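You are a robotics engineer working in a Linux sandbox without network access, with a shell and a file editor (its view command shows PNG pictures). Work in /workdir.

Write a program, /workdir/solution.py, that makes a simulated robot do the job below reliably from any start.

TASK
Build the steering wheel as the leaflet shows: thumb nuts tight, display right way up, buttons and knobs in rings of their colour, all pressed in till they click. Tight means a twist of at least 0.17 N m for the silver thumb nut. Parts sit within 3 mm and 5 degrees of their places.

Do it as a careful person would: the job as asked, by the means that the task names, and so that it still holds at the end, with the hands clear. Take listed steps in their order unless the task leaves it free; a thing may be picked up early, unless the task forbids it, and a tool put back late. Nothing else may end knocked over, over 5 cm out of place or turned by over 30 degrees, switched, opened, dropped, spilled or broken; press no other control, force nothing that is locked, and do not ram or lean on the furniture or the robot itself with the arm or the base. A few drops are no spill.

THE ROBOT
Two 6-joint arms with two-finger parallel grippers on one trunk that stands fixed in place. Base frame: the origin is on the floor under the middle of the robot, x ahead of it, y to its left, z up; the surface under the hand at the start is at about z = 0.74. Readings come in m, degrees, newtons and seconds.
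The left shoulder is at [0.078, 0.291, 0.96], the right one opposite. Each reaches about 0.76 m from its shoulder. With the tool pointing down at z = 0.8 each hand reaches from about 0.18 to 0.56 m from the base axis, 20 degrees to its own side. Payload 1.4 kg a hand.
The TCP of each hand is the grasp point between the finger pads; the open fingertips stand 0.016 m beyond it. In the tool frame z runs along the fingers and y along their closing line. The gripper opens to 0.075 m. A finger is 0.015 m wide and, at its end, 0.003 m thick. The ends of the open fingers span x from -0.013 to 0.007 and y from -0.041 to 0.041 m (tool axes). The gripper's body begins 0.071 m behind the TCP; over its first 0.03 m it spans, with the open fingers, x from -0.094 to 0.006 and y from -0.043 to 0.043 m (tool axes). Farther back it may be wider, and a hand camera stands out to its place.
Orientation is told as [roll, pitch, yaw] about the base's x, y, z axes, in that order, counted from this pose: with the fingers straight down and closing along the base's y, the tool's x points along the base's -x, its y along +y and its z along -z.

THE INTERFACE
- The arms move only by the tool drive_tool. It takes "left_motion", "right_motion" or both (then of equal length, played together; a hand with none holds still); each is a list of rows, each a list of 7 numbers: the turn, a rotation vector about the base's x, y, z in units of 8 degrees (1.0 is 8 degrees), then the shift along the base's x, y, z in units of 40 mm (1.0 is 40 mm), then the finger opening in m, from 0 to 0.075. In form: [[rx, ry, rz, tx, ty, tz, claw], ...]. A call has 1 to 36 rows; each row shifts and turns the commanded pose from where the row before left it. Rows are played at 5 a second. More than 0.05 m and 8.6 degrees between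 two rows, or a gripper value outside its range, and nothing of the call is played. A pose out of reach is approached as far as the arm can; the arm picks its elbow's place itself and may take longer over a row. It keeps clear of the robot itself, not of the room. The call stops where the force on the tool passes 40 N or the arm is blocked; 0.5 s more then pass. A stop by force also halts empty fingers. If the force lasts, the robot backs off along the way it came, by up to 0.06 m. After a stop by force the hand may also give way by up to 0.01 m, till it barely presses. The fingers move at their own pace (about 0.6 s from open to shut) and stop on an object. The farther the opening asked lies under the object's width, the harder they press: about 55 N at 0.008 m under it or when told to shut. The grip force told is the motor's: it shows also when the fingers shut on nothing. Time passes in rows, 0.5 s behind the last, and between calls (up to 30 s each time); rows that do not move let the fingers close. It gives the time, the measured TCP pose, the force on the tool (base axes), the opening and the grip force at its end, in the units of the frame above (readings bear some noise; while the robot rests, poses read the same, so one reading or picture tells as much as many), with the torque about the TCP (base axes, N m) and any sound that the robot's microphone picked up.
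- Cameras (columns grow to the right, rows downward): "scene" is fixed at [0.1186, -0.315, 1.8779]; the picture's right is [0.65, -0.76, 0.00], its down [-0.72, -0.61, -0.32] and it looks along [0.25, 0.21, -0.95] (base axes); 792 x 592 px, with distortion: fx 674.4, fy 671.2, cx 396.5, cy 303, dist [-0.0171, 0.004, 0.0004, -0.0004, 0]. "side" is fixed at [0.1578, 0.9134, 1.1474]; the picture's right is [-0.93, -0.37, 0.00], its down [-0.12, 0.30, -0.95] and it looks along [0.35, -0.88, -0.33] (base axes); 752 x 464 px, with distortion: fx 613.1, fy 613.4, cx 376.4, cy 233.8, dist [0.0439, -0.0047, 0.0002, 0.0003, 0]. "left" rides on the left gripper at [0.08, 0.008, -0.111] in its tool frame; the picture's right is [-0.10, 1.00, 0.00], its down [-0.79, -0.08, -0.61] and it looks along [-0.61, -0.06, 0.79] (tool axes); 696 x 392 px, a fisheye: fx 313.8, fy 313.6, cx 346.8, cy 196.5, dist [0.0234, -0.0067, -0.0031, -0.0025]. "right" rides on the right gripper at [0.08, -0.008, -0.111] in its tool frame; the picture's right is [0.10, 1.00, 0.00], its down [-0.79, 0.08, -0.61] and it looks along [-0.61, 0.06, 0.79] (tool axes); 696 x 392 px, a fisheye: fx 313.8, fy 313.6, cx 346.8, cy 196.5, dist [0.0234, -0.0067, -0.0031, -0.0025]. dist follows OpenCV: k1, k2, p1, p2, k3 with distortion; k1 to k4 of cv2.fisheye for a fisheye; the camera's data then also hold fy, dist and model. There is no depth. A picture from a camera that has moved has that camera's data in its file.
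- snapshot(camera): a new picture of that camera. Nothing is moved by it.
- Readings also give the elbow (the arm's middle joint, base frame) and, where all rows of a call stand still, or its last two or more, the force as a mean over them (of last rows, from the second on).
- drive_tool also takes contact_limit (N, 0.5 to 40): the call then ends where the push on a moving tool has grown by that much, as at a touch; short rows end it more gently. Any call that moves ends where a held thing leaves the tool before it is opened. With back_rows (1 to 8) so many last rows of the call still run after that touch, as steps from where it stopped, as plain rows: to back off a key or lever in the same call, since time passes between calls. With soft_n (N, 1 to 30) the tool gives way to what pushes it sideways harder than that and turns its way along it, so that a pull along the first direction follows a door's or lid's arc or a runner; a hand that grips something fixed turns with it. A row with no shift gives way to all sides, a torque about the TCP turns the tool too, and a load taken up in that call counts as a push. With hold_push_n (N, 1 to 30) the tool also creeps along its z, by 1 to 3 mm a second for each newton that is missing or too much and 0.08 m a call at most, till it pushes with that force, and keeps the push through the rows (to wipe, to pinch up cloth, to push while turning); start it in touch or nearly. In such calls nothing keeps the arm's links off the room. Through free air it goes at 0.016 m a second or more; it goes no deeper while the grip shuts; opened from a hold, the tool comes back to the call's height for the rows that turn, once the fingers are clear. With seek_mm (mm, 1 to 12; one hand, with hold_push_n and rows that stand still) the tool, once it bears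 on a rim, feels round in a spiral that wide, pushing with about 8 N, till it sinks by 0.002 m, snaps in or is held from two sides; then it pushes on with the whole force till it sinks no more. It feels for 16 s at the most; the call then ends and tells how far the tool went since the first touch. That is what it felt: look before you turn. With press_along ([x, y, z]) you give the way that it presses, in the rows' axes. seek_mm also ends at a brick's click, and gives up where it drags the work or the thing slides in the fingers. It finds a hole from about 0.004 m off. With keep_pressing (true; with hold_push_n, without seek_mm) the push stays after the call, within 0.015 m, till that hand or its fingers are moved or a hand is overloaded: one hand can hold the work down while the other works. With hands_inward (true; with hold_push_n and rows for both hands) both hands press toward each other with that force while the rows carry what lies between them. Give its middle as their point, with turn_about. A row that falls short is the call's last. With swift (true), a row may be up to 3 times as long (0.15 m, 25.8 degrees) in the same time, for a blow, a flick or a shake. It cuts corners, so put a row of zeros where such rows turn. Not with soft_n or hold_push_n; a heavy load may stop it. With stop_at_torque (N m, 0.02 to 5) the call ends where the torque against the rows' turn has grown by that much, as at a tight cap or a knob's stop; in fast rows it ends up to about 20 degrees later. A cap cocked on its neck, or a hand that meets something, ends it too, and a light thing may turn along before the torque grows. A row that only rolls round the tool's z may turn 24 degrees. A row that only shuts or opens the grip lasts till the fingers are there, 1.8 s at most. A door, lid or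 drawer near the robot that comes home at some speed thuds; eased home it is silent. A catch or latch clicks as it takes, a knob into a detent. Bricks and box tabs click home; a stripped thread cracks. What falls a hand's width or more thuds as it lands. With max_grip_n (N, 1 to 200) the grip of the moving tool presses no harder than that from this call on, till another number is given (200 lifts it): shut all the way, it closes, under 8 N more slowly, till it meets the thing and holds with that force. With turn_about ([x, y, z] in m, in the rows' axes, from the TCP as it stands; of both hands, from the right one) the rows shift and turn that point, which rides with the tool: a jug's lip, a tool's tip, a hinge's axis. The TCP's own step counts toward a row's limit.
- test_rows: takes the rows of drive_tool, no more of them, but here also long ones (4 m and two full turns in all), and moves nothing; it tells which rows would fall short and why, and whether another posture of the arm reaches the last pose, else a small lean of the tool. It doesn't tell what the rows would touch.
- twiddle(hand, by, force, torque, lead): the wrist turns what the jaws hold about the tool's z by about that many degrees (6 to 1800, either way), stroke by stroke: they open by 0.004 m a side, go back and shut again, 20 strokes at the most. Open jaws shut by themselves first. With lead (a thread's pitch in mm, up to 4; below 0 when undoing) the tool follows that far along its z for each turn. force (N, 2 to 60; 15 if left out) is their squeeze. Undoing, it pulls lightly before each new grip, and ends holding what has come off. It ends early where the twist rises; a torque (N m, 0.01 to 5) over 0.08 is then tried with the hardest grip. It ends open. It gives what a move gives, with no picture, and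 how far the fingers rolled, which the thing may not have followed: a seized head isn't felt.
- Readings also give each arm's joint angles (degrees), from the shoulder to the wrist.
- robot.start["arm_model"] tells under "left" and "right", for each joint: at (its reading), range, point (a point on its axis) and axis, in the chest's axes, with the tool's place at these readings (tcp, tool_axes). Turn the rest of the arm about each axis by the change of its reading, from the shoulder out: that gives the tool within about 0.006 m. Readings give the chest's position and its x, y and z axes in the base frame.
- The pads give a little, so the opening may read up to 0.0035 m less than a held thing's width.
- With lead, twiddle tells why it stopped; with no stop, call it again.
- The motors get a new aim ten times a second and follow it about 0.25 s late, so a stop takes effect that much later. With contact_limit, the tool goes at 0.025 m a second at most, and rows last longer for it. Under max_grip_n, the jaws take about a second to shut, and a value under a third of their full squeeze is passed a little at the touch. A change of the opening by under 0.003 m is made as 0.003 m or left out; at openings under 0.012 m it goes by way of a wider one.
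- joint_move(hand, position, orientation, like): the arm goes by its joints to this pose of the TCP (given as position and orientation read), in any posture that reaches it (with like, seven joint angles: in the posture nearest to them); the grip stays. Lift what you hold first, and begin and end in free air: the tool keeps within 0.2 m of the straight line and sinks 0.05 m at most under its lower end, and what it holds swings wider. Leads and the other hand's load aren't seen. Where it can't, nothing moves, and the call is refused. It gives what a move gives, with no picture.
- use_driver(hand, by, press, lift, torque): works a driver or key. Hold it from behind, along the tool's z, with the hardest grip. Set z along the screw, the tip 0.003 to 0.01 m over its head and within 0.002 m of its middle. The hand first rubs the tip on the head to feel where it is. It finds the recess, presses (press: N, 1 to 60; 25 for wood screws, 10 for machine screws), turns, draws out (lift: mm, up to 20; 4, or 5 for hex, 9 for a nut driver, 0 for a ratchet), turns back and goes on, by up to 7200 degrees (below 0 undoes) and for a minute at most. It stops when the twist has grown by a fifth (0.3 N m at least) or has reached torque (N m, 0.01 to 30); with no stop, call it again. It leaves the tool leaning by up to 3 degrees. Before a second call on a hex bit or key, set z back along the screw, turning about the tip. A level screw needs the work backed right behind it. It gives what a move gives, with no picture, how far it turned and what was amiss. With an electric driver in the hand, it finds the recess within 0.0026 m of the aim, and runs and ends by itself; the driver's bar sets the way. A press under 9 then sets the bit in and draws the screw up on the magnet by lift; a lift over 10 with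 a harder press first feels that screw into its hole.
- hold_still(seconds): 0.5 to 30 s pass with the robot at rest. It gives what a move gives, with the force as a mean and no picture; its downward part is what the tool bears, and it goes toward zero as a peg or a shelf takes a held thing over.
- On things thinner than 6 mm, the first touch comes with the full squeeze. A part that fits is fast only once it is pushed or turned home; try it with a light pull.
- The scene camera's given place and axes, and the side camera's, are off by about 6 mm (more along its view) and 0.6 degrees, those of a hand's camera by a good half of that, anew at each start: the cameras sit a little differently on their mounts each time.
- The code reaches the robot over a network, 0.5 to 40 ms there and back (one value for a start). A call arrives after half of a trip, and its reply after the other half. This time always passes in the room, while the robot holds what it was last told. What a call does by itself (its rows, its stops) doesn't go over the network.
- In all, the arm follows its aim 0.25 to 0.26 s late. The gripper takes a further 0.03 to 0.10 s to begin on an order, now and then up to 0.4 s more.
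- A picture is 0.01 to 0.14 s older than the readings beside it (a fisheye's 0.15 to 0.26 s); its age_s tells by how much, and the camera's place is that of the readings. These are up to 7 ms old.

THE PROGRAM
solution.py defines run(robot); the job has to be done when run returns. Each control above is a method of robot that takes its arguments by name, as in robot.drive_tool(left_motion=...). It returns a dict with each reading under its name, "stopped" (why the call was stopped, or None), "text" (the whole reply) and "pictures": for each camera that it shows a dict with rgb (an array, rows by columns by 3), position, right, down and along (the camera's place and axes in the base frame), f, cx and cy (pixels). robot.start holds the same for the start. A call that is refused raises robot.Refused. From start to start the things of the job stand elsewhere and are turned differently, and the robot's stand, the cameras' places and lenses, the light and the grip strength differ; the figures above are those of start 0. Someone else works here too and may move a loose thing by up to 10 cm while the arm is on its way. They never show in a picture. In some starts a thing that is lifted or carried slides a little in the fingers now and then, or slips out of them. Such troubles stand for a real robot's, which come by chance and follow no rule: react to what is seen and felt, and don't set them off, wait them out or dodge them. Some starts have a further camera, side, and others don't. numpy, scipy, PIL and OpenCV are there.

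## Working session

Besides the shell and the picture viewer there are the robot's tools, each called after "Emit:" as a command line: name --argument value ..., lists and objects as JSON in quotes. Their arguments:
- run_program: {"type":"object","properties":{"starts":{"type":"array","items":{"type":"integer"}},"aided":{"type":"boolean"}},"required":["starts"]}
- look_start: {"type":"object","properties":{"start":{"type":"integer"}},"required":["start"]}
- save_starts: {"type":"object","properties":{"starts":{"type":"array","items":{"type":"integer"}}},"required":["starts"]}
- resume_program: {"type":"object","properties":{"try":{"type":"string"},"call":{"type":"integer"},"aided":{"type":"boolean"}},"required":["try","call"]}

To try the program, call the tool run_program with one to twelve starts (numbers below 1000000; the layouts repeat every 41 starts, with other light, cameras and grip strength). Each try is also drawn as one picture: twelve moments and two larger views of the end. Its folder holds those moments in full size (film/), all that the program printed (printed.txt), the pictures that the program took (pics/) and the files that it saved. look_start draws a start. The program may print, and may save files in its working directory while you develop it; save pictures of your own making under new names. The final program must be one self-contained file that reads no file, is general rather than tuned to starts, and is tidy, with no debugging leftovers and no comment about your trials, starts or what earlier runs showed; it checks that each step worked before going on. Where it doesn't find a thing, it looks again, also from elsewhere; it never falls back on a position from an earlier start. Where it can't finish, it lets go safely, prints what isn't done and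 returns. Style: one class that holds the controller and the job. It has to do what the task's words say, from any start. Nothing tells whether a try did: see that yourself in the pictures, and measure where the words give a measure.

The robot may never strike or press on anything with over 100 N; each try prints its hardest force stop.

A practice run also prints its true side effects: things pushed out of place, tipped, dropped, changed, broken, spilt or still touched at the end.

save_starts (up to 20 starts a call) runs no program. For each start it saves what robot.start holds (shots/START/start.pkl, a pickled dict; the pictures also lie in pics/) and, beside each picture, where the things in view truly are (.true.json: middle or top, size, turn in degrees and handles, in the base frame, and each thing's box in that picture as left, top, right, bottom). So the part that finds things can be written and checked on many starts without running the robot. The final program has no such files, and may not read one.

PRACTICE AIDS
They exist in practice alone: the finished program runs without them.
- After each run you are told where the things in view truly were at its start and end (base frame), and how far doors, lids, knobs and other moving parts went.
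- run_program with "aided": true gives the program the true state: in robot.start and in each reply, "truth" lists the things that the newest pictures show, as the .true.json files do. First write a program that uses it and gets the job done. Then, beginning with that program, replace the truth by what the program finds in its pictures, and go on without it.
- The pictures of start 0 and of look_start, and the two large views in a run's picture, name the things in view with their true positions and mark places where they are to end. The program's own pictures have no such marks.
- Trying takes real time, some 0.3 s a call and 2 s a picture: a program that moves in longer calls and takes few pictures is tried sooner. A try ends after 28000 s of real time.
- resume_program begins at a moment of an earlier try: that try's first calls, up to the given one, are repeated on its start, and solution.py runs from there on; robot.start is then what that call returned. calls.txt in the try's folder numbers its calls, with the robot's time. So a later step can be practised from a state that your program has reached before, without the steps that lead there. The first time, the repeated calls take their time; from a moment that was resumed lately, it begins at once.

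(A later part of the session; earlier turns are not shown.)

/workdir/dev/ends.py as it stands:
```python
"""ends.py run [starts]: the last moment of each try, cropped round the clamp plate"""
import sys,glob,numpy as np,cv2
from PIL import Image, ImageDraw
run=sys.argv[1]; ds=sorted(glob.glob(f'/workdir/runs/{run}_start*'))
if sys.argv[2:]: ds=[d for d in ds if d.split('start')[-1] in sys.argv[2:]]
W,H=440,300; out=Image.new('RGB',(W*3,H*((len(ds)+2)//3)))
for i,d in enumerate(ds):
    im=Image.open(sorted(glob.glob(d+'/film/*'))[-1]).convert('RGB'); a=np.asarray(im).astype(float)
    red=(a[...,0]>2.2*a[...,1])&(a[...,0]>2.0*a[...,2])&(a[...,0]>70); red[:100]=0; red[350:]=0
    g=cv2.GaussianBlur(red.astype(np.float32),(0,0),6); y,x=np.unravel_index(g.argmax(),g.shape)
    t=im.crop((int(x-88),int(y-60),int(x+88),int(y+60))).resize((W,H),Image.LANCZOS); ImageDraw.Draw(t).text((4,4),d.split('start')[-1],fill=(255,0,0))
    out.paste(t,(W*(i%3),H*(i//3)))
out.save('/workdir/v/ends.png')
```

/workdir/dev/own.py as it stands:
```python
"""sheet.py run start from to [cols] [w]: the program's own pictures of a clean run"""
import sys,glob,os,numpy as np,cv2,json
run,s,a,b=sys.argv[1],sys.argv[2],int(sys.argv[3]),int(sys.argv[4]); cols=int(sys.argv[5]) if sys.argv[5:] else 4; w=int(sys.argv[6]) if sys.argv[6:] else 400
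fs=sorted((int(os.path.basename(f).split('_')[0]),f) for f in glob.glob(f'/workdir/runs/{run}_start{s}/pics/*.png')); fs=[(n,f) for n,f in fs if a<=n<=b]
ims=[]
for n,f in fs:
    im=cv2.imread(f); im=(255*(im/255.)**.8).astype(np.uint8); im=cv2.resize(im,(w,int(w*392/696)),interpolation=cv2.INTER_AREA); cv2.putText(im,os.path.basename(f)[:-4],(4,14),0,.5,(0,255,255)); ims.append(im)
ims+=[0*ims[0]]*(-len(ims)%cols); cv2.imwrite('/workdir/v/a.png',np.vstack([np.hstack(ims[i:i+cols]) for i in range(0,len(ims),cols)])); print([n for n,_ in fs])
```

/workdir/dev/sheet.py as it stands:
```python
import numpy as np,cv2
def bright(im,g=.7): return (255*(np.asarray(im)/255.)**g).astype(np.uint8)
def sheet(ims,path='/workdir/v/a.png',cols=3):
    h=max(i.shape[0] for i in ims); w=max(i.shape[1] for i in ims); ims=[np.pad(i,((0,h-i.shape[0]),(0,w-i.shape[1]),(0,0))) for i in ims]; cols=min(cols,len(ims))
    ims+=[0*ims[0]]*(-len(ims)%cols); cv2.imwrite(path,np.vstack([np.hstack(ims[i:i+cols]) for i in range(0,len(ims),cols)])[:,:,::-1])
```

Emit:
run_program --starts '[340,341,342,343,344,345,346,347,348,349,350,351]'

```text
start 340: the program ran to its end; ended at 2215 s after 1090 calls; force stops 0; side effects: none; picture: runs/047_start340/film.png
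truly, at the start (base frame, m): shift paddle bar middle [0.291, 0.257, 0.764], turned -67.0 degrees; wheel spacer middle [0.369, -0.177, 0.747], turned 165.0 degrees; steering wheel plate middle [0.532, 0.217, 0.764], turned -101.0 degrees; clamp plate middle [0.284, -0.357, 0.744], turned -101.0 degrees; silver thumb nut middle [0.342, 0.057, 0.746], turned -109.0 degrees; silver thumb nut middle [0.341, -0.006, 0.746], turned -109.0 degrees; silver thumb nut middle [0.379, -0.109, 0.746], turned -115.0 degrees; red push button middle [0.236, -0.117, 0.749], turned -98.0 degrees; yellow push button middle [0.235, 0.084, 0.749], turned 64.0 degrees; white push button middle [0.243, -0.217, 0.749], turned -1.0 degrees; green push button middle [0.288, 0.027, 0.758], turned -90.0 degrees; orange push button middle [0.344, -0.261, 0.749], turned 28.0 degrees; blue push button middle [0.232, -0.048, 0.749], turned 143.0 degrees; purple rotary knob middle [0.282, -0.278, 0.751], turned 170.0 degrees; gold rotary knob middle [0.631, -0.496, 0.751], turned 76.0 degrees; dash display middle [0.503, -0.421, 0.756], turned -95.0 degrees
truly, at the end (base frame, m): shift paddle bar middle [0.487, -0.045, 0.782], turned -90.0 degrees; wheel spacer middle [0.479, -0.046, 0.791], turned -90.0 degrees; steering wheel plate middle [0.498, -0.046, 0.8], turned -90.0 degrees; clamp plate middle [0.479, -0.045, 0.806], turned -90.0 degrees; silver thumb nut middle [0.461, -0.045, 0.816], turned 175.0 degrees; silver thumb nut middle [0.497, -0.072, 0.816], turned -125.0 degrees; silver thumb nut middle [0.497, -0.018, 0.816], turned -94.0 degrees; red push button middle [0.549, 0.052, 0.803], turned 179.0 degrees; yellow push button middle [0.559, 0.019, 0.803], turned 108.0 degrees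; white push button middle [0.523, 0.016, 0.803], turned 153.0 degrees; green push button middle [0.549, -0.144, 0.803], turned -111.0 degrees; orange push button middle [0.559, -0.111, 0.803], turned -78.0 degrees; blue push button middle [0.523, -0.108, 0.803], turned -177.0 degrees; purple rotary knob middle [0.451, 0.008, 0.805], turned 97.0 degrees; gold rotary knob middle [0.451, -0.1, 0.805], turned 123.0 degrees; dash display middle [0.549, -0.046, 0.806], turned -90.0 degrees
Trouble: the fingers met something beside the blue button.
Trouble: the display slipped out of the fingers.
The steering wheel is built.

start 341: the program ran to its end; ended at 4145 s after 1892 calls; force stops 1, the hardest at 41 N; side effects: none; picture: runs/047_start341/film.png
truly, at the start (base frame, m): shift paddle bar middle [0.364, 0.185, 0.764], turned -78.0 degrees; wheel spacer middle [0.388, -0.372, 0.747], turned 63.0 degrees; steering wheel plate middle [0.581, 0.156, 0.764], turned -89.0 degrees; clamp plate middle [0.745, -0.576, 0.744], turned 84.0 degrees; silver thumb nut middle [0.388, -0.07, 0.746], turned 109.0 degrees; silver thumb nut middle [0.395, -0.14, 0.746], turned -120.0 degrees; silver thumb nut middle [0.411, -0.279, 0.746], turned 63.0 degrees; red push button middle [0.396, -0.218, 0.749], turned -49.0 degrees; yellow push button middle [0.295, -0.027, 0.749], turned 12.0 degrees; white push button middle [0.298, -0.181, 0.749], turned 47.0 degrees; green push button middle [0.271, -0.074, 0.749], turned 87.0 degrees; orange push button middle [0.284, -0.288, 0.749], turned -36.0 degrees; blue push button middle [0.284, -0.114, 0.749], turned -61.0 degrees; purple rotary knob middle [0.514, -0.472, 0.755], turned -89.0 degrees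; gold rotary knob middle [0.514, -0.532, 0.755], turned -89.0 degrees; dash display middle [0.7, -0.452, 0.752], turned -165.0 degrees
truly, at the end (base frame, m): shift paddle bar middle [0.537, -0.145, 0.782], turned -90.0 degrees; wheel spacer middle [0.529, -0.145, 0.791], turned -90.0 degrees; steering wheel plate middle [0.548, -0.146, 0.8], turned -90.0 degrees; clamp plate middle [0.529, -0.146, 0.806], turned -90.0 degrees; silver thumb nut middle [0.511, -0.145, 0.816], turned 75.0 degrees; silver thumb nut middle [0.547, -0.118, 0.816], turned -133.0 degrees; silver thumb nut middle [0.547, -0.172, 0.816], turned 89.0 degrees; red push button middle [0.599, -0.048, 0.803], turned 142.0 degrees; yellow push button middle [0.609, -0.081, 0.803], turned 151.0 degrees; white push button middle [0.573, -0.084, 0.803], turned 129.0 degrees; green push button middle [0.599, -0.244, 0.803], turned -170.0 degrees; orange push button middle [0.609, -0.211, 0.803], turned 164.0 degrees; blue push button middle [0.573, -0.208, 0.803], turned -131.0 degrees; purple rotary knob middle [0.501, -0.092, 0.805], turned -35.0 degrees; gold rotary knob middle [0.501, -0.2, 0.805], turned -49.0 degrees; dash display middle [0.599, -0.146, 0.806], turned -90.0 degrees
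Trouble: the left grip slipped out of the fingers.
Trouble: the right grip is not where it was.
Trouble: the right grip does not show under the fingers.
Trouble: the right grip is not where it was.
Trouble: the right grip does not show under the fingers.
Trouble: the right grip does not show under the fingers.
Trouble: the right grip does not show under the fingers.
Trouble: the right grip does not show under the fingers.
Trouble: the right grip does not show under the fingers.
Trouble: the right grip is not where it was.
Trouble: the left grip does not sit at its seat.
Trouble: the left grip does not show under the fingers.
Trouble: the left grip is not where it was.
Trouble: the left grip does not show under the fingers.
Trouble: the left grip is not where it was.
Trouble: the left grip does not show under the fingers.
Trouble: the left grip does not show under the fingers.
Trouble: the left grip does not show under the fingers.
Trouble: the left grip is not where it was.
Trouble: the left grip does not show under the fingers.
Not done: left grip.

start 342: the program ran to its end; ended at 2549 s after 1268 calls; force stops 0; side effects: none; picture: runs/047_start342/film.png
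truly, at the start (base frame, m): shift paddle bar middle [0.383, 0.258, 0.764], turned -120.0 degrees; wheel spacer middle [0.361, -0.236, 0.747], turned 73.0 degrees; steering wheel plate middle [0.629, 0.225, 0.764], turned -123.0 degrees; clamp plate middle [0.385, -0.517, 0.744], turned -92.0 degrees; silver thumb nut middle [0.383, 0.02, 0.746], turned 53.0 degrees; silver thumb nut middle [0.378, -0.099, 0.746], turned -101.0 degrees; silver thumb nut middle [0.38, -0.155, 0.746], turned -96.0 degrees; red push button middle [0.288, -0.119, 0.758], turned -90.0 degrees; yellow push button middle [0.232, 0.118, 0.749], turned 160.0 degrees; white push button middle [0.32, -0.046, 0.749], turned -86.0 degrees; green push button middle [0.285, 0.093, 0.749], turned 115.0 degrees; orange push button middle [0.238, -0.272, 0.749], turned 69.0 degrees; blue push button middle [0.231, -0.134, 0.749], turned 19.0 degrees; purple rotary knob middle [0.46, -0.427, 0.755], turned -89.0 degrees; gold rotary knob middle [0.544, -0.6, 0.751], turned 170.0 degrees; dash display middle [0.683, -0.491, 0.752], turned 32.0 degrees
truly, at the end (base frame, m): shift paddle bar middle [0.487, -0.095, 0.782], turned -91.0 degrees; wheel spacer middle [0.479, -0.096, 0.791], turned -90.0 degrees; steering wheel plate middle [0.498, -0.096, 0.8], turned -90.0 degrees; clamp plate middle [0.479, -0.096, 0.806], turned -91.0 degrees; silver thumb nut middle [0.497, -0.122, 0.816], turned 59.0 degrees; silver thumb nut middle [0.497, -0.068, 0.816], turned -79.0 degrees; silver thumb nut middle [0.461, -0.095, 0.816], turned -113.0 degrees; red push button middle [0.549, 0.002, 0.803], turned -166.0 degrees; yellow push button middle [0.559, -0.031, 0.803], turned 133.0 degrees; white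 push button middle [0.523, -0.034, 0.803], turned 127.0 degrees; green push button middle [0.548, -0.194, 0.803], turned -90.0 degrees; orange push button middle [0.558, -0.161, 0.803], turned 71.0 degrees; blue push button middle [0.522, -0.158, 0.803], turned 180.0 degrees; purple rotary knob middle [0.451, -0.041, 0.805], turned -50.0 degrees; gold rotary knob middle [0.45, -0.149, 0.805], turned -143.0 degrees; dash display middle [0.549, -0.096, 0.806], turned -90.0 degrees
Trouble: the spacer does not show under the fingers.
Trouble: the orange button slipped out of the fingers.
Trouble: the orange button is held askew.
The steering wheel is built.

start 343: the program ran to its end; ended at 2425 s after 1248 calls; force stops 0; side effects: none; picture: runs/047_start343/film.png
truly, at the start (base frame, m): shift paddle bar middle [0.378, 0.246, 0.764], turned -96.0 degrees; wheel spacer middle [0.432, -0.536, 0.747], turned 160.0 degrees; steering wheel plate middle [0.548, 0.301, 0.764], turned -81.0 degrees; clamp plate middle [0.34, -0.355, 0.744], turned 80.0 degrees; silver thumb nut middle [0.434, 0.061, 0.746], turned -168.0 degrees; silver thumb nut middle [0.42, -0.014, 0.746], turned -71.0 degrees; silver thumb nut middle [0.42, -0.09, 0.746], turned 44.0 degrees; red push button middle [0.353, -0.089, 0.758], turned -92.0 degrees; yellow push button middle [0.413, 0.114, 0.749], turned 27.0 degrees; white push button middle [0.286, -0.095, 0.749], turned 39.0 degrees; green push button middle [0.333, 0.105, 0.749], turned 172.0 degrees; orange push button middle [0.406, -0.264, 0.749], turned -119.0 degrees; blue push button middle [0.288, 0.005, 0.749], turned 119.0 degrees; purple rotary knob middle [0.548, -0.358, 0.755], turned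 -90.0 degrees; gold rotary knob middle [0.51, -0.544, 0.751], turned 24.0 degrees; dash display middle [0.615, -0.388, 0.756], turned -90.0 degrees
truly, at the end (base frame, m): shift paddle bar middle [0.537, -0.046, 0.782], turned -90.0 degrees; wheel spacer middle [0.529, -0.045, 0.791], turned -90.0 degrees; steering wheel plate middle [0.548, -0.046, 0.8], turned -90.0 degrees; clamp plate middle [0.529, -0.045, 0.806], turned -90.0 degrees; silver thumb nut middle [0.511, -0.045, 0.816], turned -167.0 degrees; silver thumb nut middle [0.547, -0.018, 0.816], turned -83.0 degrees; silver thumb nut middle [0.547, -0.072, 0.816], turned 42.0 degrees; red push button middle [0.599, 0.053, 0.803], turned -68.0 degrees; yellow push button middle [0.609, 0.02, 0.803], turned 160.0 degrees; white push button middle [0.573, 0.017, 0.803], turned 120.0 degrees; green push button middle [0.6, -0.143, 0.803], turned -174.0 degrees; orange push button middle [0.61, -0.11, 0.803], turned -173.0 degrees; blue push button middle [0.574, -0.107, 0.803], turned -154.0 degrees; purple rotary knob middle [0.501, 0.008, 0.805], turned -59.0 degrees; gold rotary knob middle [0.502, -0.1, 0.805], turned 84.0 degrees; dash display middle [0.599, -0.045, 0.806], turned -90.0 degrees
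Trouble: the spacer slipped out of the fingers.
Trouble: the spacer slipped out of the fingers.
Trouble: the thumb nut 1 is not tight.
Trouble: the thumb nut 2 is not tight.
Trouble: the display slipped out of the fingers.
The steering wheel is built.

start 344: the program ran to its end; ended at 2393 s after 1119 calls; force stops 0; side effects: none; picture: runs/047_start344/film.png
truly, at the start (base frame, m): shift paddle bar middle [0.41, 0.363, 0.764], turned -121.0 degrees; wheel spacer middle [0.439, -0.153, 0.747], turned 16.0 degrees; steering wheel plate middle [0.641, 0.308, 0.764], turned -98.0 degrees; clamp plate middle [0.418, -0.35, 0.744], turned -150.0 degrees; silver thumb nut middle [0.459, 0.13, 0.746], turned 91.0 degrees; silver thumb nut middle [0.457, -0.017, 0.746], turned -118.0 degrees; silver thumb nut middle [0.46, 0.036, 0.746], turned -87.0 degrees; red push button middle [0.321, -0.024, 0.749], turned -135.0 degrees; yellow push button middle [0.437, 0.188, 0.749], turned 71.0 degrees; white push button middle [0.337, -0.101, 0.749], turned -120.0 degrees; green push button middle [0.388, 0.127, 0.758], turned -90.0 degrees; orange push button middle [0.334, -0.209, 0.749], turned 9.0 degrees; blue push button middle [0.351, 0.092, 0.749], turned 175.0 degrees; purple rotary knob middle [0.542, -0.279, 0.755], turned -88.0 degrees; gold rotary knob middle [0.472, -0.437, 0.751], turned 130.0 degrees; dash display middle [0.61, -0.307, 0.756], turned -88.0 degrees
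truly, at the end (base frame, m): shift paddle bar middle [0.587, 0.054, 0.782], turned -90.0 degrees; wheel spacer middle [0.579, 0.055, 0.791], turned -91.0 degrees; steering wheel plate middle [0.598, 0.054, 0.8], turned -90.0 degrees; clamp plate middle [0.578, 0.055, 0.806], turned -90.0 degrees; silver thumb nut middle [0.597, 0.028, 0.816], turned 83.0 degrees; silver thumb nut middle [0.597, 0.082, 0.816], turned -91.0 degrees; silver thumb nut middle [0.561, 0.055, 0.816], turned -87.0 degrees; red push button middle [0.649, 0.152, 0.803], turned 149.0 degrees; yellow push button middle [0.659, 0.119, 0.803], turned 83.0 degrees; white push button middle [0.623, 0.116, 0.803], turned 177.0 degrees; green push button middle [0.648, -0.044, 0.803], turned -116.0 degrees; orange push button middle [0.658, -0.011, 0.803], turned -107.0 degrees; blue push button middle [0.622, -0.008, 0.802], turned -138.0 degrees; purple rotary knob middle [0.551, 0.109, 0.805], turned -66.0 degrees; gold rotary knob middle [0.55, 0.001, 0.805], turned 142.0 degrees; dash display middle [0.649, 0.054, 0.806], turned -90.0 degrees
Trouble: the spacer slipped out of the fingers.
Trouble: the gold knob slipped out of the fingers.
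The steering wheel is built.

start 345: the program ran to its end; ended at 1977 s after 1026 calls; force stops 0; side effects: none; picture: runs/047_start345/film.png
truly, at the start (base frame, m): shift paddle bar middle [0.27, 0.385, 0.764], turned -105.0 degrees; wheel spacer middle [0.366, -0.108, 0.747], turned -102.0 degrees; steering wheel plate middle [0.54, 0.396, 0.764], turned -105.0 degrees; clamp plate middle [0.259, -0.242, 0.744], turned -95.0 degrees; silver thumb nut middle [0.367, 0.151, 0.746], turned 100.0 degrees; silver thumb nut middle [0.388, 0.097, 0.746], turned 139.0 degrees; silver thumb nut middle [0.389, -0.015, 0.746], turned -74.0 degrees; red push button middle [0.219, -0.044, 0.749], turned -178.0 degrees; yellow push button middle [0.278, 0.245, 0.749], turned -136.0 degrees; white push button middle [0.371, -0.19, 0.749], turned 18.0 degrees; green push button middle [0.386, 0.215, 0.749], turned 152.0 degrees; orange push button middle [0.275, -0.162, 0.749], turned 102.0 degrees; blue push button middle [0.353, 0.049, 0.749], turned -132.0 degrees; purple rotary knob middle [0.502, -0.297, 0.755], turned -83.0 degrees; gold rotary knob middle [0.432, -0.446, 0.751], turned -76.0 degrees; dash display middle [0.572, -0.318, 0.756], turned -83.0 degrees
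truly, at the end (base frame, m): shift paddle bar middle [0.487, 0.055, 0.782], turned -90.0 degrees; wheel spacer middle [0.479, 0.055, 0.791], turned -90.0 degrees; steering wheel plate middle [0.498, 0.054, 0.8], turned -90.0 degrees; clamp plate middle [0.48, 0.055, 0.806], turned -90.0 degrees; silver thumb nut middle [0.497, 0.028, 0.816], turned 96.0 degrees; silver thumb nut middle [0.497, 0.082, 0.816], turned 124.0 degrees; silver thumb nut middle [0.461, 0.055, 0.816], turned -46.0 degrees; red push button middle [0.549, 0.152, 0.803], turned 149.0 degrees; yellow push button middle [0.559, 0.119, 0.803], turned 119.0 degrees; white push button middle [0.523, 0.116, 0.803], turned -141.0 degrees; green push button middle [0.549, -0.044, 0.803], turned -118.0 degrees; orange push button middle [0.559, -0.011, 0.803], turned -119.0 degrees; blue push button middle [0.523, -0.008, 0.803], turned -116.0 degrees; purple rotary knob middle [0.451, 0.108, 0.805], turned -47.0 degrees; gold rotary knob middle [0.451, 0.0, 0.805], turned -29.0 degrees; dash display middle [0.549, 0.054, 0.806], turned -90.0 degrees
The steering wheel is built.

start 346: the program ran to its end; ended at 2128 s after 1107 calls; force stops 0; side effects: none; picture: runs/047_start346/film.png
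truly, at the start (base frame, m): shift paddle bar middle [0.377, 0.164, 0.764], turned -87.0 degrees; wheel spacer middle [0.363, -0.414, 0.747], turned 138.0 degrees; steering wheel plate middle [0.535, 0.166, 0.764], turned -90.0 degrees; clamp plate middle [0.658, -0.292, 0.744], turned -89.0 degrees; silver thumb nut middle [0.406, -0.085, 0.746], turned 138.0 degrees; silver thumb nut middle [0.407, -0.285, 0.746], turned 15.0 degrees; silver thumb nut middle [0.407, -0.21, 0.746], turned 64.0 degrees; red push button middle [0.338, -0.169, 0.758], turned -90.0 degrees; yellow push button middle [0.308, 0.081, 0.749], turned -71.0 degrees; white push button middle [0.338, -0.217, 0.758], turned -90.0 degrees; green push button middle [0.283, -0.043, 0.749], turned -154.0 degrees; orange push button middle [0.317, -0.313, 0.749], turned -138.0 degrees; blue push button middle [0.292, -0.217, 0.749], turned 139.0 degrees; purple rotary knob middle [0.45, -0.451, 0.751], turned -4.0 degrees; gold rotary knob middle [0.347, -0.54, 0.751], turned -29.0 degrees; dash display middle [0.577, -0.506, 0.756], turned -90.0 degrees
truly, at the end (base frame, m): shift paddle bar middle [0.537, -0.145, 0.782], turned -90.0 degrees; wheel spacer middle [0.529, -0.145, 0.791], turned -90.0 degrees; steering wheel plate middle [0.548, -0.145, 0.8], turned -90.0 degrees; clamp plate middle [0.53, -0.145, 0.806], turned -90.0 degrees; silver thumb nut middle [0.547, -0.172, 0.816], turned 122.0 degrees; silver thumb nut middle [0.547, -0.118, 0.816], turned 27.0 degrees; silver thumb nut middle [0.511, -0.145, 0.816], turned 58.0 degrees; red push button middle [0.599, -0.047, 0.803], turned -28.0 degrees; yellow push button middle [0.609, -0.08, 0.803], turned 88.0 degrees;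 white push button middle [0.573, -0.083, 0.803], turned -146.0 degrees; green push button middle [0.6, -0.243, 0.803], turned 112.0 degrees; orange push button middle [0.61, -0.21, 0.803], turned -169.0 degrees; blue push button middle [0.574, -0.207, 0.803], turned -177.0 degrees; purple rotary knob middle [0.501, -0.092, 0.805], turned 45.0 degrees; gold rotary knob middle [0.502, -0.2, 0.805], turned 27.0 degrees; dash display middle [0.599, -0.145, 0.806], turned -90.0 degrees
The steering wheel is built.

start 347: the program ran to its end; ended at 3261 s after 1521 calls; force stops 3, the hardest at 46 N; side effects: none; picture: runs/047_start347/film.png
truly, at the start (base frame, m): shift paddle bar middle [0.37, 0.251, 0.764], turned -98.0 degrees; wheel spacer middle [0.622, -0.158, 0.747], turned 113.0 degrees; steering wheel plate middle [0.566, 0.268, 0.764], turned -111.0 degrees; clamp plate middle [0.331, -0.312, 0.744], turned 116.0 degrees; silver thumb nut middle [0.402, 0.077, 0.746], turned -65.0 degrees; silver thumb nut middle [0.424, -0.167, 0.746], turned -96.0 degrees; silver thumb nut middle [0.408, -0.107, 0.746], turned 21.0 degrees; red push button middle [0.338, -0.069, 0.758], turned -90.0 degrees; yellow push button middle [0.269, 0.061, 0.749], turned 160.0 degrees; white push button middle [0.338, -0.217, 0.749], turned -73.0 degrees; green push button middle [0.281, 0.007, 0.749], turned -142.0 degrees; orange push button middle [0.412, -0.344, 0.749], turned 149.0 degrees; blue push button middle [0.387, 0.008, 0.749], turned -14.0 degrees; purple rotary knob middle [0.551, -0.386, 0.755], turned -80.0 degrees; gold rotary knob middle [0.488, -0.569, 0.751], turned -130.0 degrees; dash display middle [0.623, -0.403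, 0.756], turned -80.0 degrees
truly, at the end (base frame, m): shift paddle bar middle [0.537, -0.046, 0.782], turned -90.0 degrees; wheel spacer middle [0.529, -0.045, 0.791], turned -90.0 degrees; steering wheel plate middle [0.548, -0.046, 0.8], turned -90.0 degrees; clamp plate middle [0.529, -0.046, 0.806], turned -89.0 degrees; silver thumb nut middle [0.547, -0.072, 0.816], turned -74.0 degrees; silver thumb nut middle [0.511, -0.045, 0.816], turned -96.0 degrees; silver thumb nut middle [0.547, -0.018, 0.816], turned 25.0 degrees; red push button middle [0.599, 0.052, 0.803], turned -72.0 degrees; yellow push button middle [0.609, 0.019, 0.803], turned 117.0 degrees; white push button middle [0.573, 0.016, 0.803], turned -176.0 degrees; green push button middle [0.599, -0.144, 0.803], turned -139.0 degrees; orange push button middle [0.609, -0.111, 0.803], turned -118.0 degrees; blue push button middle [0.573, -0.108, 0.803], turned -130.0 degrees; purple rotary knob middle [0.501, 0.008, 0.805], turned -37.0 degrees; gold rotary knob middle [0.501, -0.1, 0.805], turned -81.0 degrees; dash display middle [0.594, -0.048, 0.811], turned -79.0 degrees
Trouble: the display did not click.
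Trouble: the display did not click.
Trouble: the display did not click.
Trouble: the display does not show under the fingers.
Trouble: the display is not where it was.
Trouble: the display does not show under the fingers.
Trouble: the display is not where it was.
Trouble: the display is not where it was.
Trouble: the display does not show under the fingers.
Trouble: the display does not show under the fingers.
Trouble: the elbow was pushed straight.
Trouble: the display does not show under the fingers.
Trouble: the display does not show under the fingers.
Not done: display.

start 348: the program ran to its end; ended at 2056 s after 1038 calls; force stops 0; side effects: none; picture: runs/047_start348/film.png
truly, at the start (base frame, m): shift paddle bar middle [0.218, 0.159, 0.764], turned -83.0 degrees; wheel spacer middle [0.568, -0.472, 0.747], turned -73.0 degrees; steering wheel plate middle [0.486, 0.082, 0.764], turned -98.0 degrees; clamp plate middle [0.512, -0.151, 0.744], turned -153.0 degrees; silver thumb nut middle [0.317, -0.07, 0.746], turned 111.0 degrees; silver thumb nut middle [0.329, -0.276, 0.746], turned -52.0 degrees; silver thumb nut middle [0.294, -0.152, 0.746], turned 143.0 degrees; red push button middle [0.238, -0.169, 0.758], turned -90.0 degrees; yellow push button middle [0.239, 0.021, 0.749], turned 178.0 degrees; white push button middle [0.295, -0.204, 0.749], turned -134.0 degrees; green push button middle [0.183, -0.067, 0.749], turned 132.0 degrees; orange push button middle [0.201, -0.344, 0.749], turned -142.0 degrees; blue push button middle [0.238, -0.121, 0.758], turned -90.0 degrees; purple rotary knob middle [0.275, -0.599, 0.751], turned -63.0 degrees; gold rotary knob middle [0.345, -0.641, 0.751], turned 76.0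 degrees; dash display middle [0.477, -0.515, 0.756], turned -90.0 degrees
truly, at the end (base frame, m): shift paddle bar middle [0.437, -0.145, 0.782], turned -91.0 degrees; wheel spacer middle [0.429, -0.145, 0.791], turned -90.0 degrees; steering wheel plate middle [0.448, -0.146, 0.8], turned -90.0 degrees; clamp plate middle [0.429, -0.145, 0.806], turned -90.0 degrees; silver thumb nut middle [0.411, -0.145, 0.816], turned 79.0 degrees; silver thumb nut middle [0.447, -0.118, 0.816], turned -85.0 degrees; silver thumb nut middle [0.447, -0.172, 0.816], turned 109.0 degrees; red push button middle [0.499, -0.048, 0.803], turned -44.0 degrees; yellow push button middle [0.509, -0.081, 0.803], turned 90.0 degrees; white push button middle [0.473, -0.084, 0.803], turned -152.0 degrees; green push button middle [0.499, -0.244, 0.803], turned -118.0 degrees; orange push button middle [0.509, -0.211, 0.803], turned -169.0 degrees; blue push button middle [0.473, -0.208, 0.803], turned -153.0 degrees; purple rotary knob middle [0.401, -0.092, 0.805], turned 15.0 degrees; gold rotary knob middle [0.401, -0.2, 0.805], turned 131.0 degrees; dash display middle [0.499, -0.146, 0.806], turned -90.0 degrees
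Trouble: the thumb nut 1 does not show under the fingers.
Trouble: the orange button has turned in the fingers.
Trouble: the orange button has turned in the fingers.
The steering wheel is built.

start 349: the program ran to its end; ended at 2253 s after 1141 calls; force stops 0; side effects: none; picture: runs/047_start349/film.png
truly, at the start (base frame, m): shift paddle bar middle [0.304, 0.243, 0.764], turned -88.0 degrees; wheel spacer middle [0.319, -0.193, 0.747], turned -160.0 degrees; steering wheel plate middle [0.46, 0.207, 0.764], turned -99.0 degrees; clamp plate middle [0.305, -0.356, 0.744], turned 167.0 degrees; silver thumb nut middle [0.32, 0.085, 0.746], turned -4.0 degrees; silver thumb nut middle [0.324, -0.057, 0.746], turned -83.0 degrees; silver thumb nut middle [0.3, -0.105, 0.746], turned -106.0 degrees; red push button middle [0.186, -0.101, 0.749], turned -46.0 degrees; yellow push button middle [0.19, 0.055, 0.749], turned 32.0 degrees; white push button middle [0.252, -0.27, 0.749], turned -97.0 degrees; green push button middle [0.188, 0.001, 0.749], turned 8.0 degrees; orange push button middle [0.201, -0.291, 0.749], turned -86.0 degrees; blue push button middle [0.31, 0.043, 0.749], turned 24.0 degrees; purple rotary knob middle [0.41, -0.344, 0.755], turned -92.0 degrees; gold rotary knob middle [0.434, -0.484, 0.751], turned 167.0 degrees; dash display middle [0.476, -0.376, 0.756], turned -92.0 degrees
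truly, at the end (base frame, m): shift paddle bar middle [0.437, -0.045, 0.782], turned -90.0 degrees; wheel spacer middle [0.429, -0.046, 0.791], turned -89.0 degrees; steering wheel plate middle [0.448, -0.045, 0.8], turned -89.0 degrees; clamp plate middle [0.429, -0.045, 0.806], turned -89.0 degrees; silver thumb nut middle [0.411, -0.045, 0.816], turned -25.0 degrees; silver thumb nut middle [0.447, -0.018, 0.816], turned -98.0 degrees; silver thumb nut middle [0.447, -0.072, 0.816], turned -122.0 degrees; red push button middle [0.497, 0.054, 0.803], turned -172.0 degrees; yellow push button middle [0.508, 0.021, 0.803], turned 159.0 degrees; white push button middle [0.472, 0.017, 0.803], turned 164.0 degrees; green push button middle [0.501, -0.142, 0.803], turned 127.0 degrees; orange push button middle [0.51, -0.109, 0.803], turned -128.0 degrees; blue push button middle [0.474, -0.107, 0.803], turned -107.0 degrees; purple rotary knob middle [0.4, 0.008, 0.805], turned -42.0 degrees; gold rotary knob middle [0.402, -0.1, 0.805], turned -144.0 degrees; dash display middle [0.499, -0.044, 0.806], turned -89.0 degrees
Trouble: the paddle bar does not sit at its seat.
Trouble: the paddle bar is not where it was.
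Trouble: the thumb nut 1 is not tight.
The steering wheel is built.

start 350: the program ran to its end; ended at 2179 s after 1087 calls; force stops 0; side effects: none; picture: runs/047_start350/film.png
truly, at the start (base frame, m): shift paddle bar middle [0.273, 0.285, 0.764], turned -79.0 degrees; wheel spacer middle [0.283, -0.355, 0.747], turned 54.0 degrees; steering wheel plate middle [0.507, 0.36, 0.764], turned -101.0 degrees; clamp plate middle [0.276, -0.251, 0.744], turned -24.0 degrees; silver thumb nut middle [0.393, 0.157, 0.746], turned 155.0 degrees; silver thumb nut middle [0.359, 0.084, 0.746], turned 64.0 degrees; silver thumb nut middle [0.343, 0.021, 0.746], turned -167.0 degrees; red push button middle [0.359, -0.153, 0.749], turned 52.0 degrees; yellow push button middle [0.346, 0.148, 0.749], turned 179.0 degrees; white push button middle [0.234, -0.062, 0.749], turned 120.0 degrees; green push button middle [0.224, 0.127, 0.749], turned 143.0 degrees; orange push button middle [0.355, -0.096, 0.749], turned 80.0 degrees; blue push button middle [0.222, 0.031, 0.749], turned 19.0 degrees; purple rotary knob middle [0.509, -0.332, 0.755], turned -110.0 degrees; gold rotary knob middle [0.375, -0.447, 0.751], turned -122.0 degrees; dash display middle [0.562, -0.382, 0.756], turned -110.0 degrees
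truly, at the end (base frame, m): shift paddle bar middle [0.487, 0.004, 0.782], turned -89.0 degrees; steering wheel plate middle [0.498, 0.005, 0.8], turned -89.0 degrees; clamp plate middle [0.48, 0.005, 0.806], turned -90.0 degrees; silver thumb nut middle [0.497, -0.022, 0.816], turned 152.0 degrees; silver thumb nut middle [0.461, 0.005, 0.816], turned 49.0 degrees; silver thumb nut middle [0.497, 0.032, 0.816], turned -149.0 degrees; red push button middle [0.548, 0.103, 0.803], turned 154.0 degrees; yellow push button middle [0.558, 0.07, 0.803], turned 107.0 degrees; white push button middle [0.523, 0.067, 0.803], turned -154.0 degrees; green push button middle [0.55, -0.093, 0.803], turned -83.0 degrees; orange push button middle [0.56, -0.06, 0.803], turned 146.0 degrees; blue push button middle [0.524, -0.057, 0.803], turned -124.0 degrees; purple rotary knob middle [0.451, 0.058, 0.805], turned -64.0 degrees; gold rotary knob middle [0.452, -0.05, 0.805], turned -57.0 degrees; dash display middle [0.549, 0.005, 0.806], turned -90.0 degrees; wheel grip middle [0.476, 0.12, 0.808], turned 90.0 degrees
The steering wheel is built.

start 351: the program ran to its end; ended at 2186 s after 1111 calls; force stops 0; side effects: none; picture: runs/047_start351/film.png
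truly, at the start (base frame, m): shift paddle bar middle [0.288, 0.355, 0.764], turned -73.0 degrees; wheel spacer middle [0.3, -0.146, 0.747], turned -29.0 degrees; steering wheel plate middle [0.496, 0.308, 0.764], turned -83.0 degrees; clamp plate middle [0.353, -0.282, 0.744], turned -87.0 degrees; silver thumb nut middle [0.373, 0.186, 0.746], turned 12.0 degrees; silver thumb nut middle [0.387, 0.088, 0.746], turned -106.0 degrees; silver thumb nut middle [0.387, -0.042, 0.746], turned -37.0 degrees; red push button middle [0.339, -0.021, 0.749], turned 10.0 degrees; yellow push button middle [0.231, 0.184, 0.749], turned 157.0 degrees; white push button middle [0.235, -0.053, 0.749], turned 104.0 degrees; green push button middle [0.24, 0.077, 0.749], turned 16.0 degrees; orange push button middle [0.223, -0.109, 0.749], turned 132.0 degrees; blue push button middle [0.339, 0.038, 0.749], turned -151.0 degrees; purple rotary knob middle [0.435, -0.297, 0.755], turned -91.0 degrees; gold rotary knob middle [0.434, -0.357, 0.755], turned -91.0 degrees; dash display middle [0.647, -0.29, 0.752], turned 79.0 degrees
truly, at the end (base frame, m): shift paddle bar middle [0.487, 0.055, 0.782], turned -90.0 degrees; wheel spacer middle [0.479, 0.055, 0.791], turned -90.0 degrees; steering wheel plate middle [0.498, 0.054, 0.8], turned -90.0 degrees; clamp plate middle [0.479, 0.054, 0.806], turned -90.0 degrees; silver thumb nut middle [0.497, 0.028, 0.816], turned -5.0 degrees; silver thumb nut middle [0.497, 0.082, 0.816], turned -144.0 degrees; silver thumb nut middle [0.461, 0.055, 0.816], turned -32.0 degrees; red push button middle [0.549, 0.152, 0.803], turned 165.0 degrees; yellow push button middle [0.559, 0.119, 0.803], turned 132.0 degrees; white push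 button middle [0.523, 0.116, 0.803], turned 166.0 degrees; green push button middle [0.549, -0.044, 0.803], turned -117.0 degrees; orange push button middle [0.559, -0.011, 0.803], turned -120.0 degrees; blue push button middle [0.523, -0.008, 0.803], turned -118.0 degrees; purple rotary knob middle [0.451, 0.108, 0.805], turned -51.0 degrees; gold rotary knob middle [0.451, 0.0, 0.805], turned -47.0 degrees; dash display middle [0.549, 0.054, 0.806], turned -89.0 degrees
Trouble: the display does not show under the fingers.
The steering wheel is built.
```

```bash
cd /workdir; cmp solution.py dev/solution_047.py && echo same; python dev/ends.py 047
```

```text
same
```

View /workdir/v/ends.png

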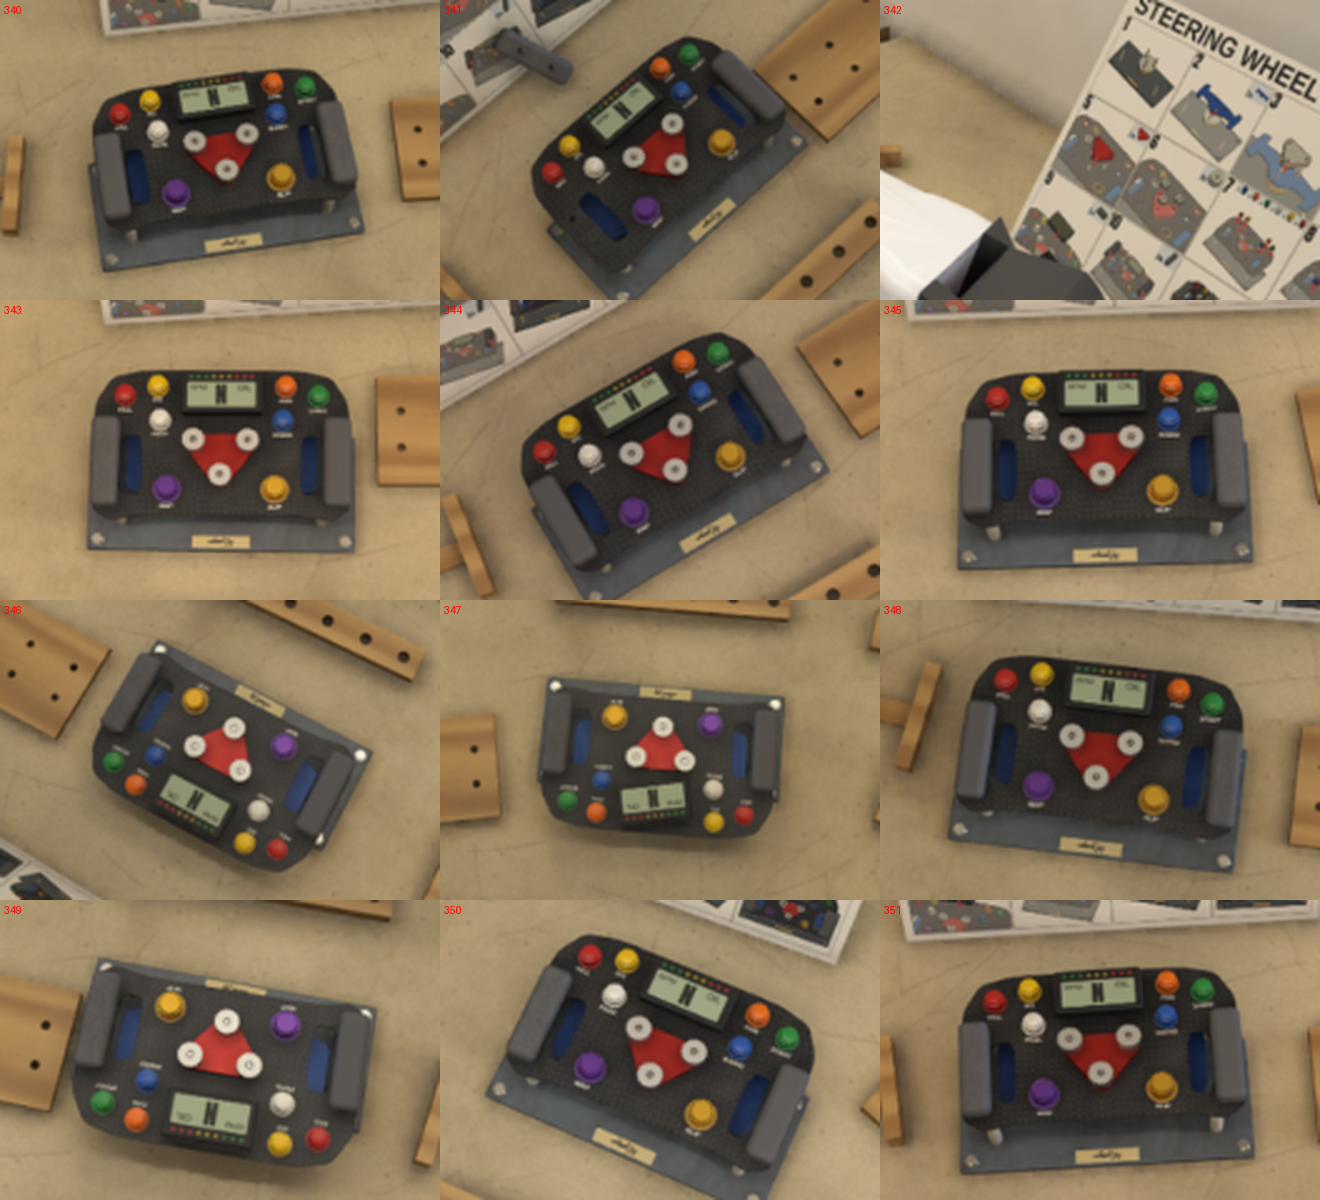

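```bash
cd /workdir; python - <<'E'
import glob,os
for s in (341,342,347):
    fs=sorted(int(os.path.basename(f).split('_')[0]) for f in glob.glob(f'/workdir/runs/047_start{s}/pics/*.png')); print(s,len(fs),fs[-8:])
E
N=$(ls runs/047_start342/pics | sed 's/_.*//' | sort -n | uniq | tail -4 | head -1); python dev/own.py 047 342 $N 9999 2 696; cp v/a.png v/b.png
```

```text
341 604 [1938, 1940, 1943, 1945, 1948, 1951, 1955, 1958]
342 380 [1321, 1322, 1323, 1325, 1326, 1327, 1328, 1329]
347 447 [1567, 1570, 1572, 1574, 1577, 1580, 1582, 1584]
[1326, 1327, 1328, 1329]
```

View /workdir/v/b.png

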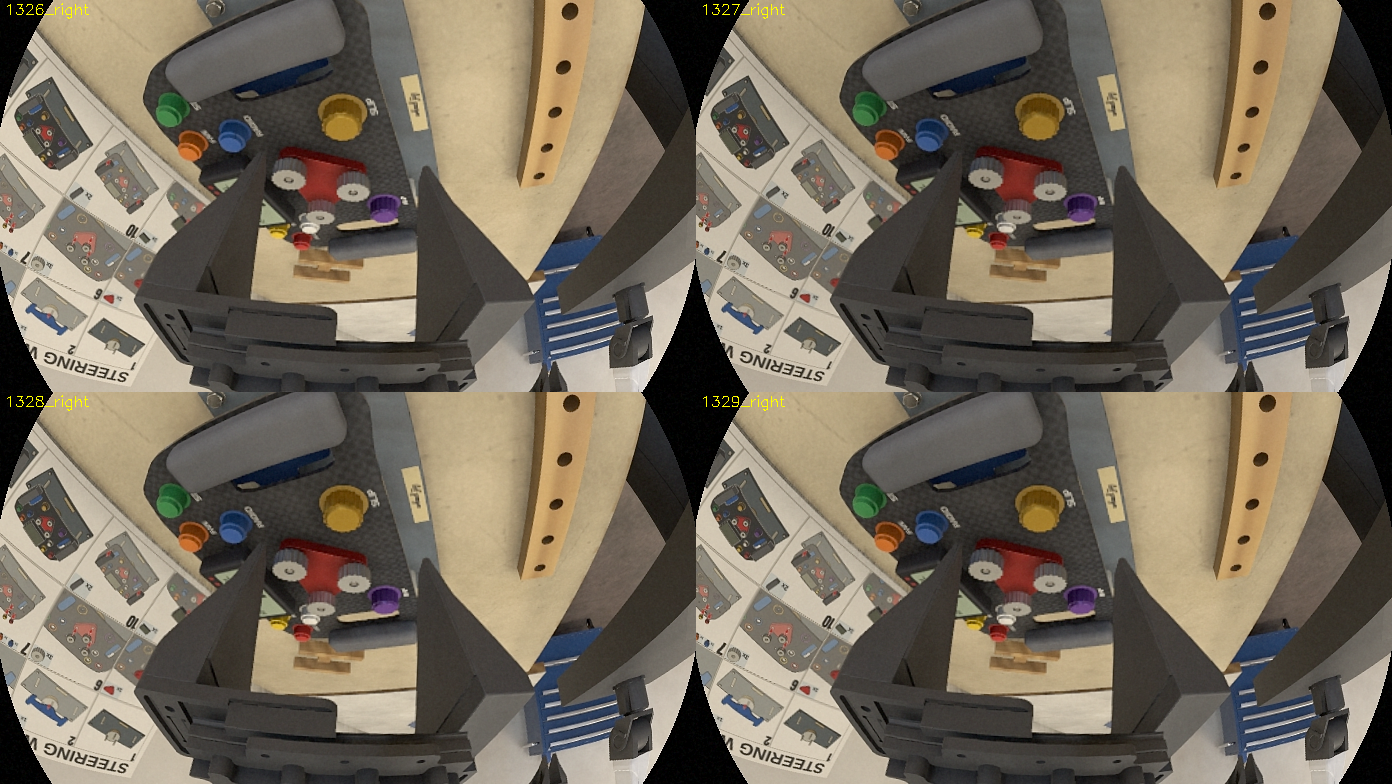

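```bash
cd /workdir; python dev/own.py 047 347 900 1010 7 270; cp v/a.png v/b.png
```

```text
[904, 907, 914, 916, 918, 921, 923, 928, 930, 932, 934, 938, 941, 944, 946, 948, 953, 960, 963, 965, 969, 972, 978, 980, 988, 990, 993, 995, 1000, 1004, 1007, 1010]
```

View /workdir/v/b.png

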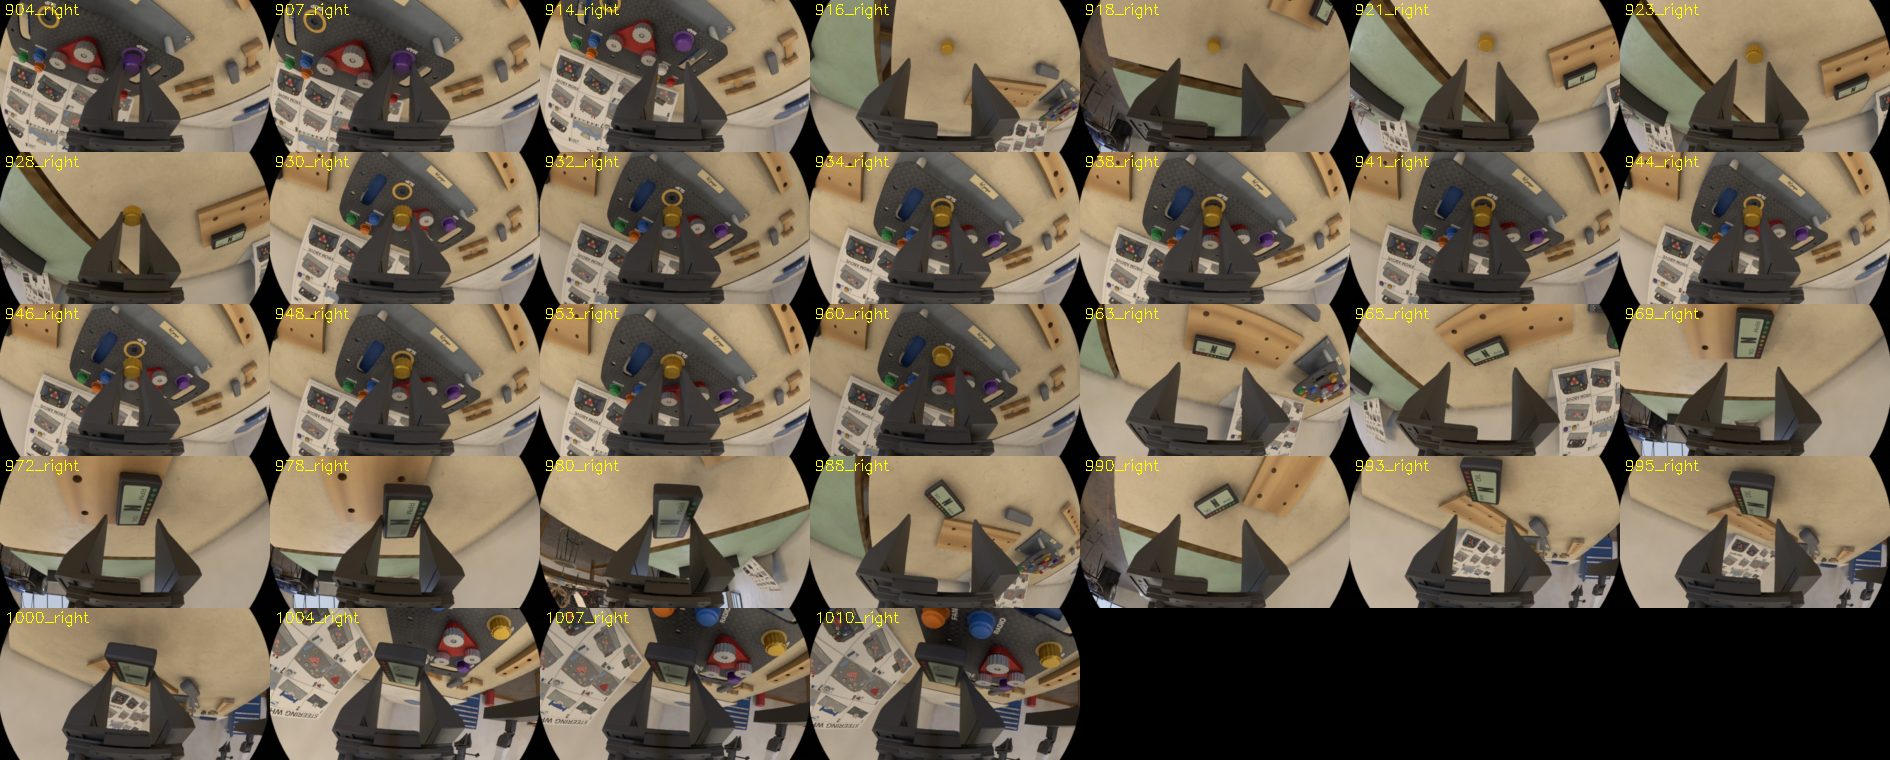

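```bash
cd /workdir; python dev/own.py 047 347 1010 1190 7 270; cp v/a.png v/b.png
```

```text
[1010, 1015, 1017, 1024, 1028, 1031, 1033, 1037, 1040, 1053, 1058, 1061, 1074, 1080, 1083, 1097, 1100, 1103, 1107, 1110, 1115, 1118, 1121, 1124, 1127, 1130, 1132, 1136, 1138, 1141, 1143, 1145, 1148, 1149, 1151, 1153, 1155, 1158, 1160, 1162, 1164, 1165, 1167, 1169, 1171, 1173, 1175, 1177, 1179, 1182, 1184, 1187, 1189]
```

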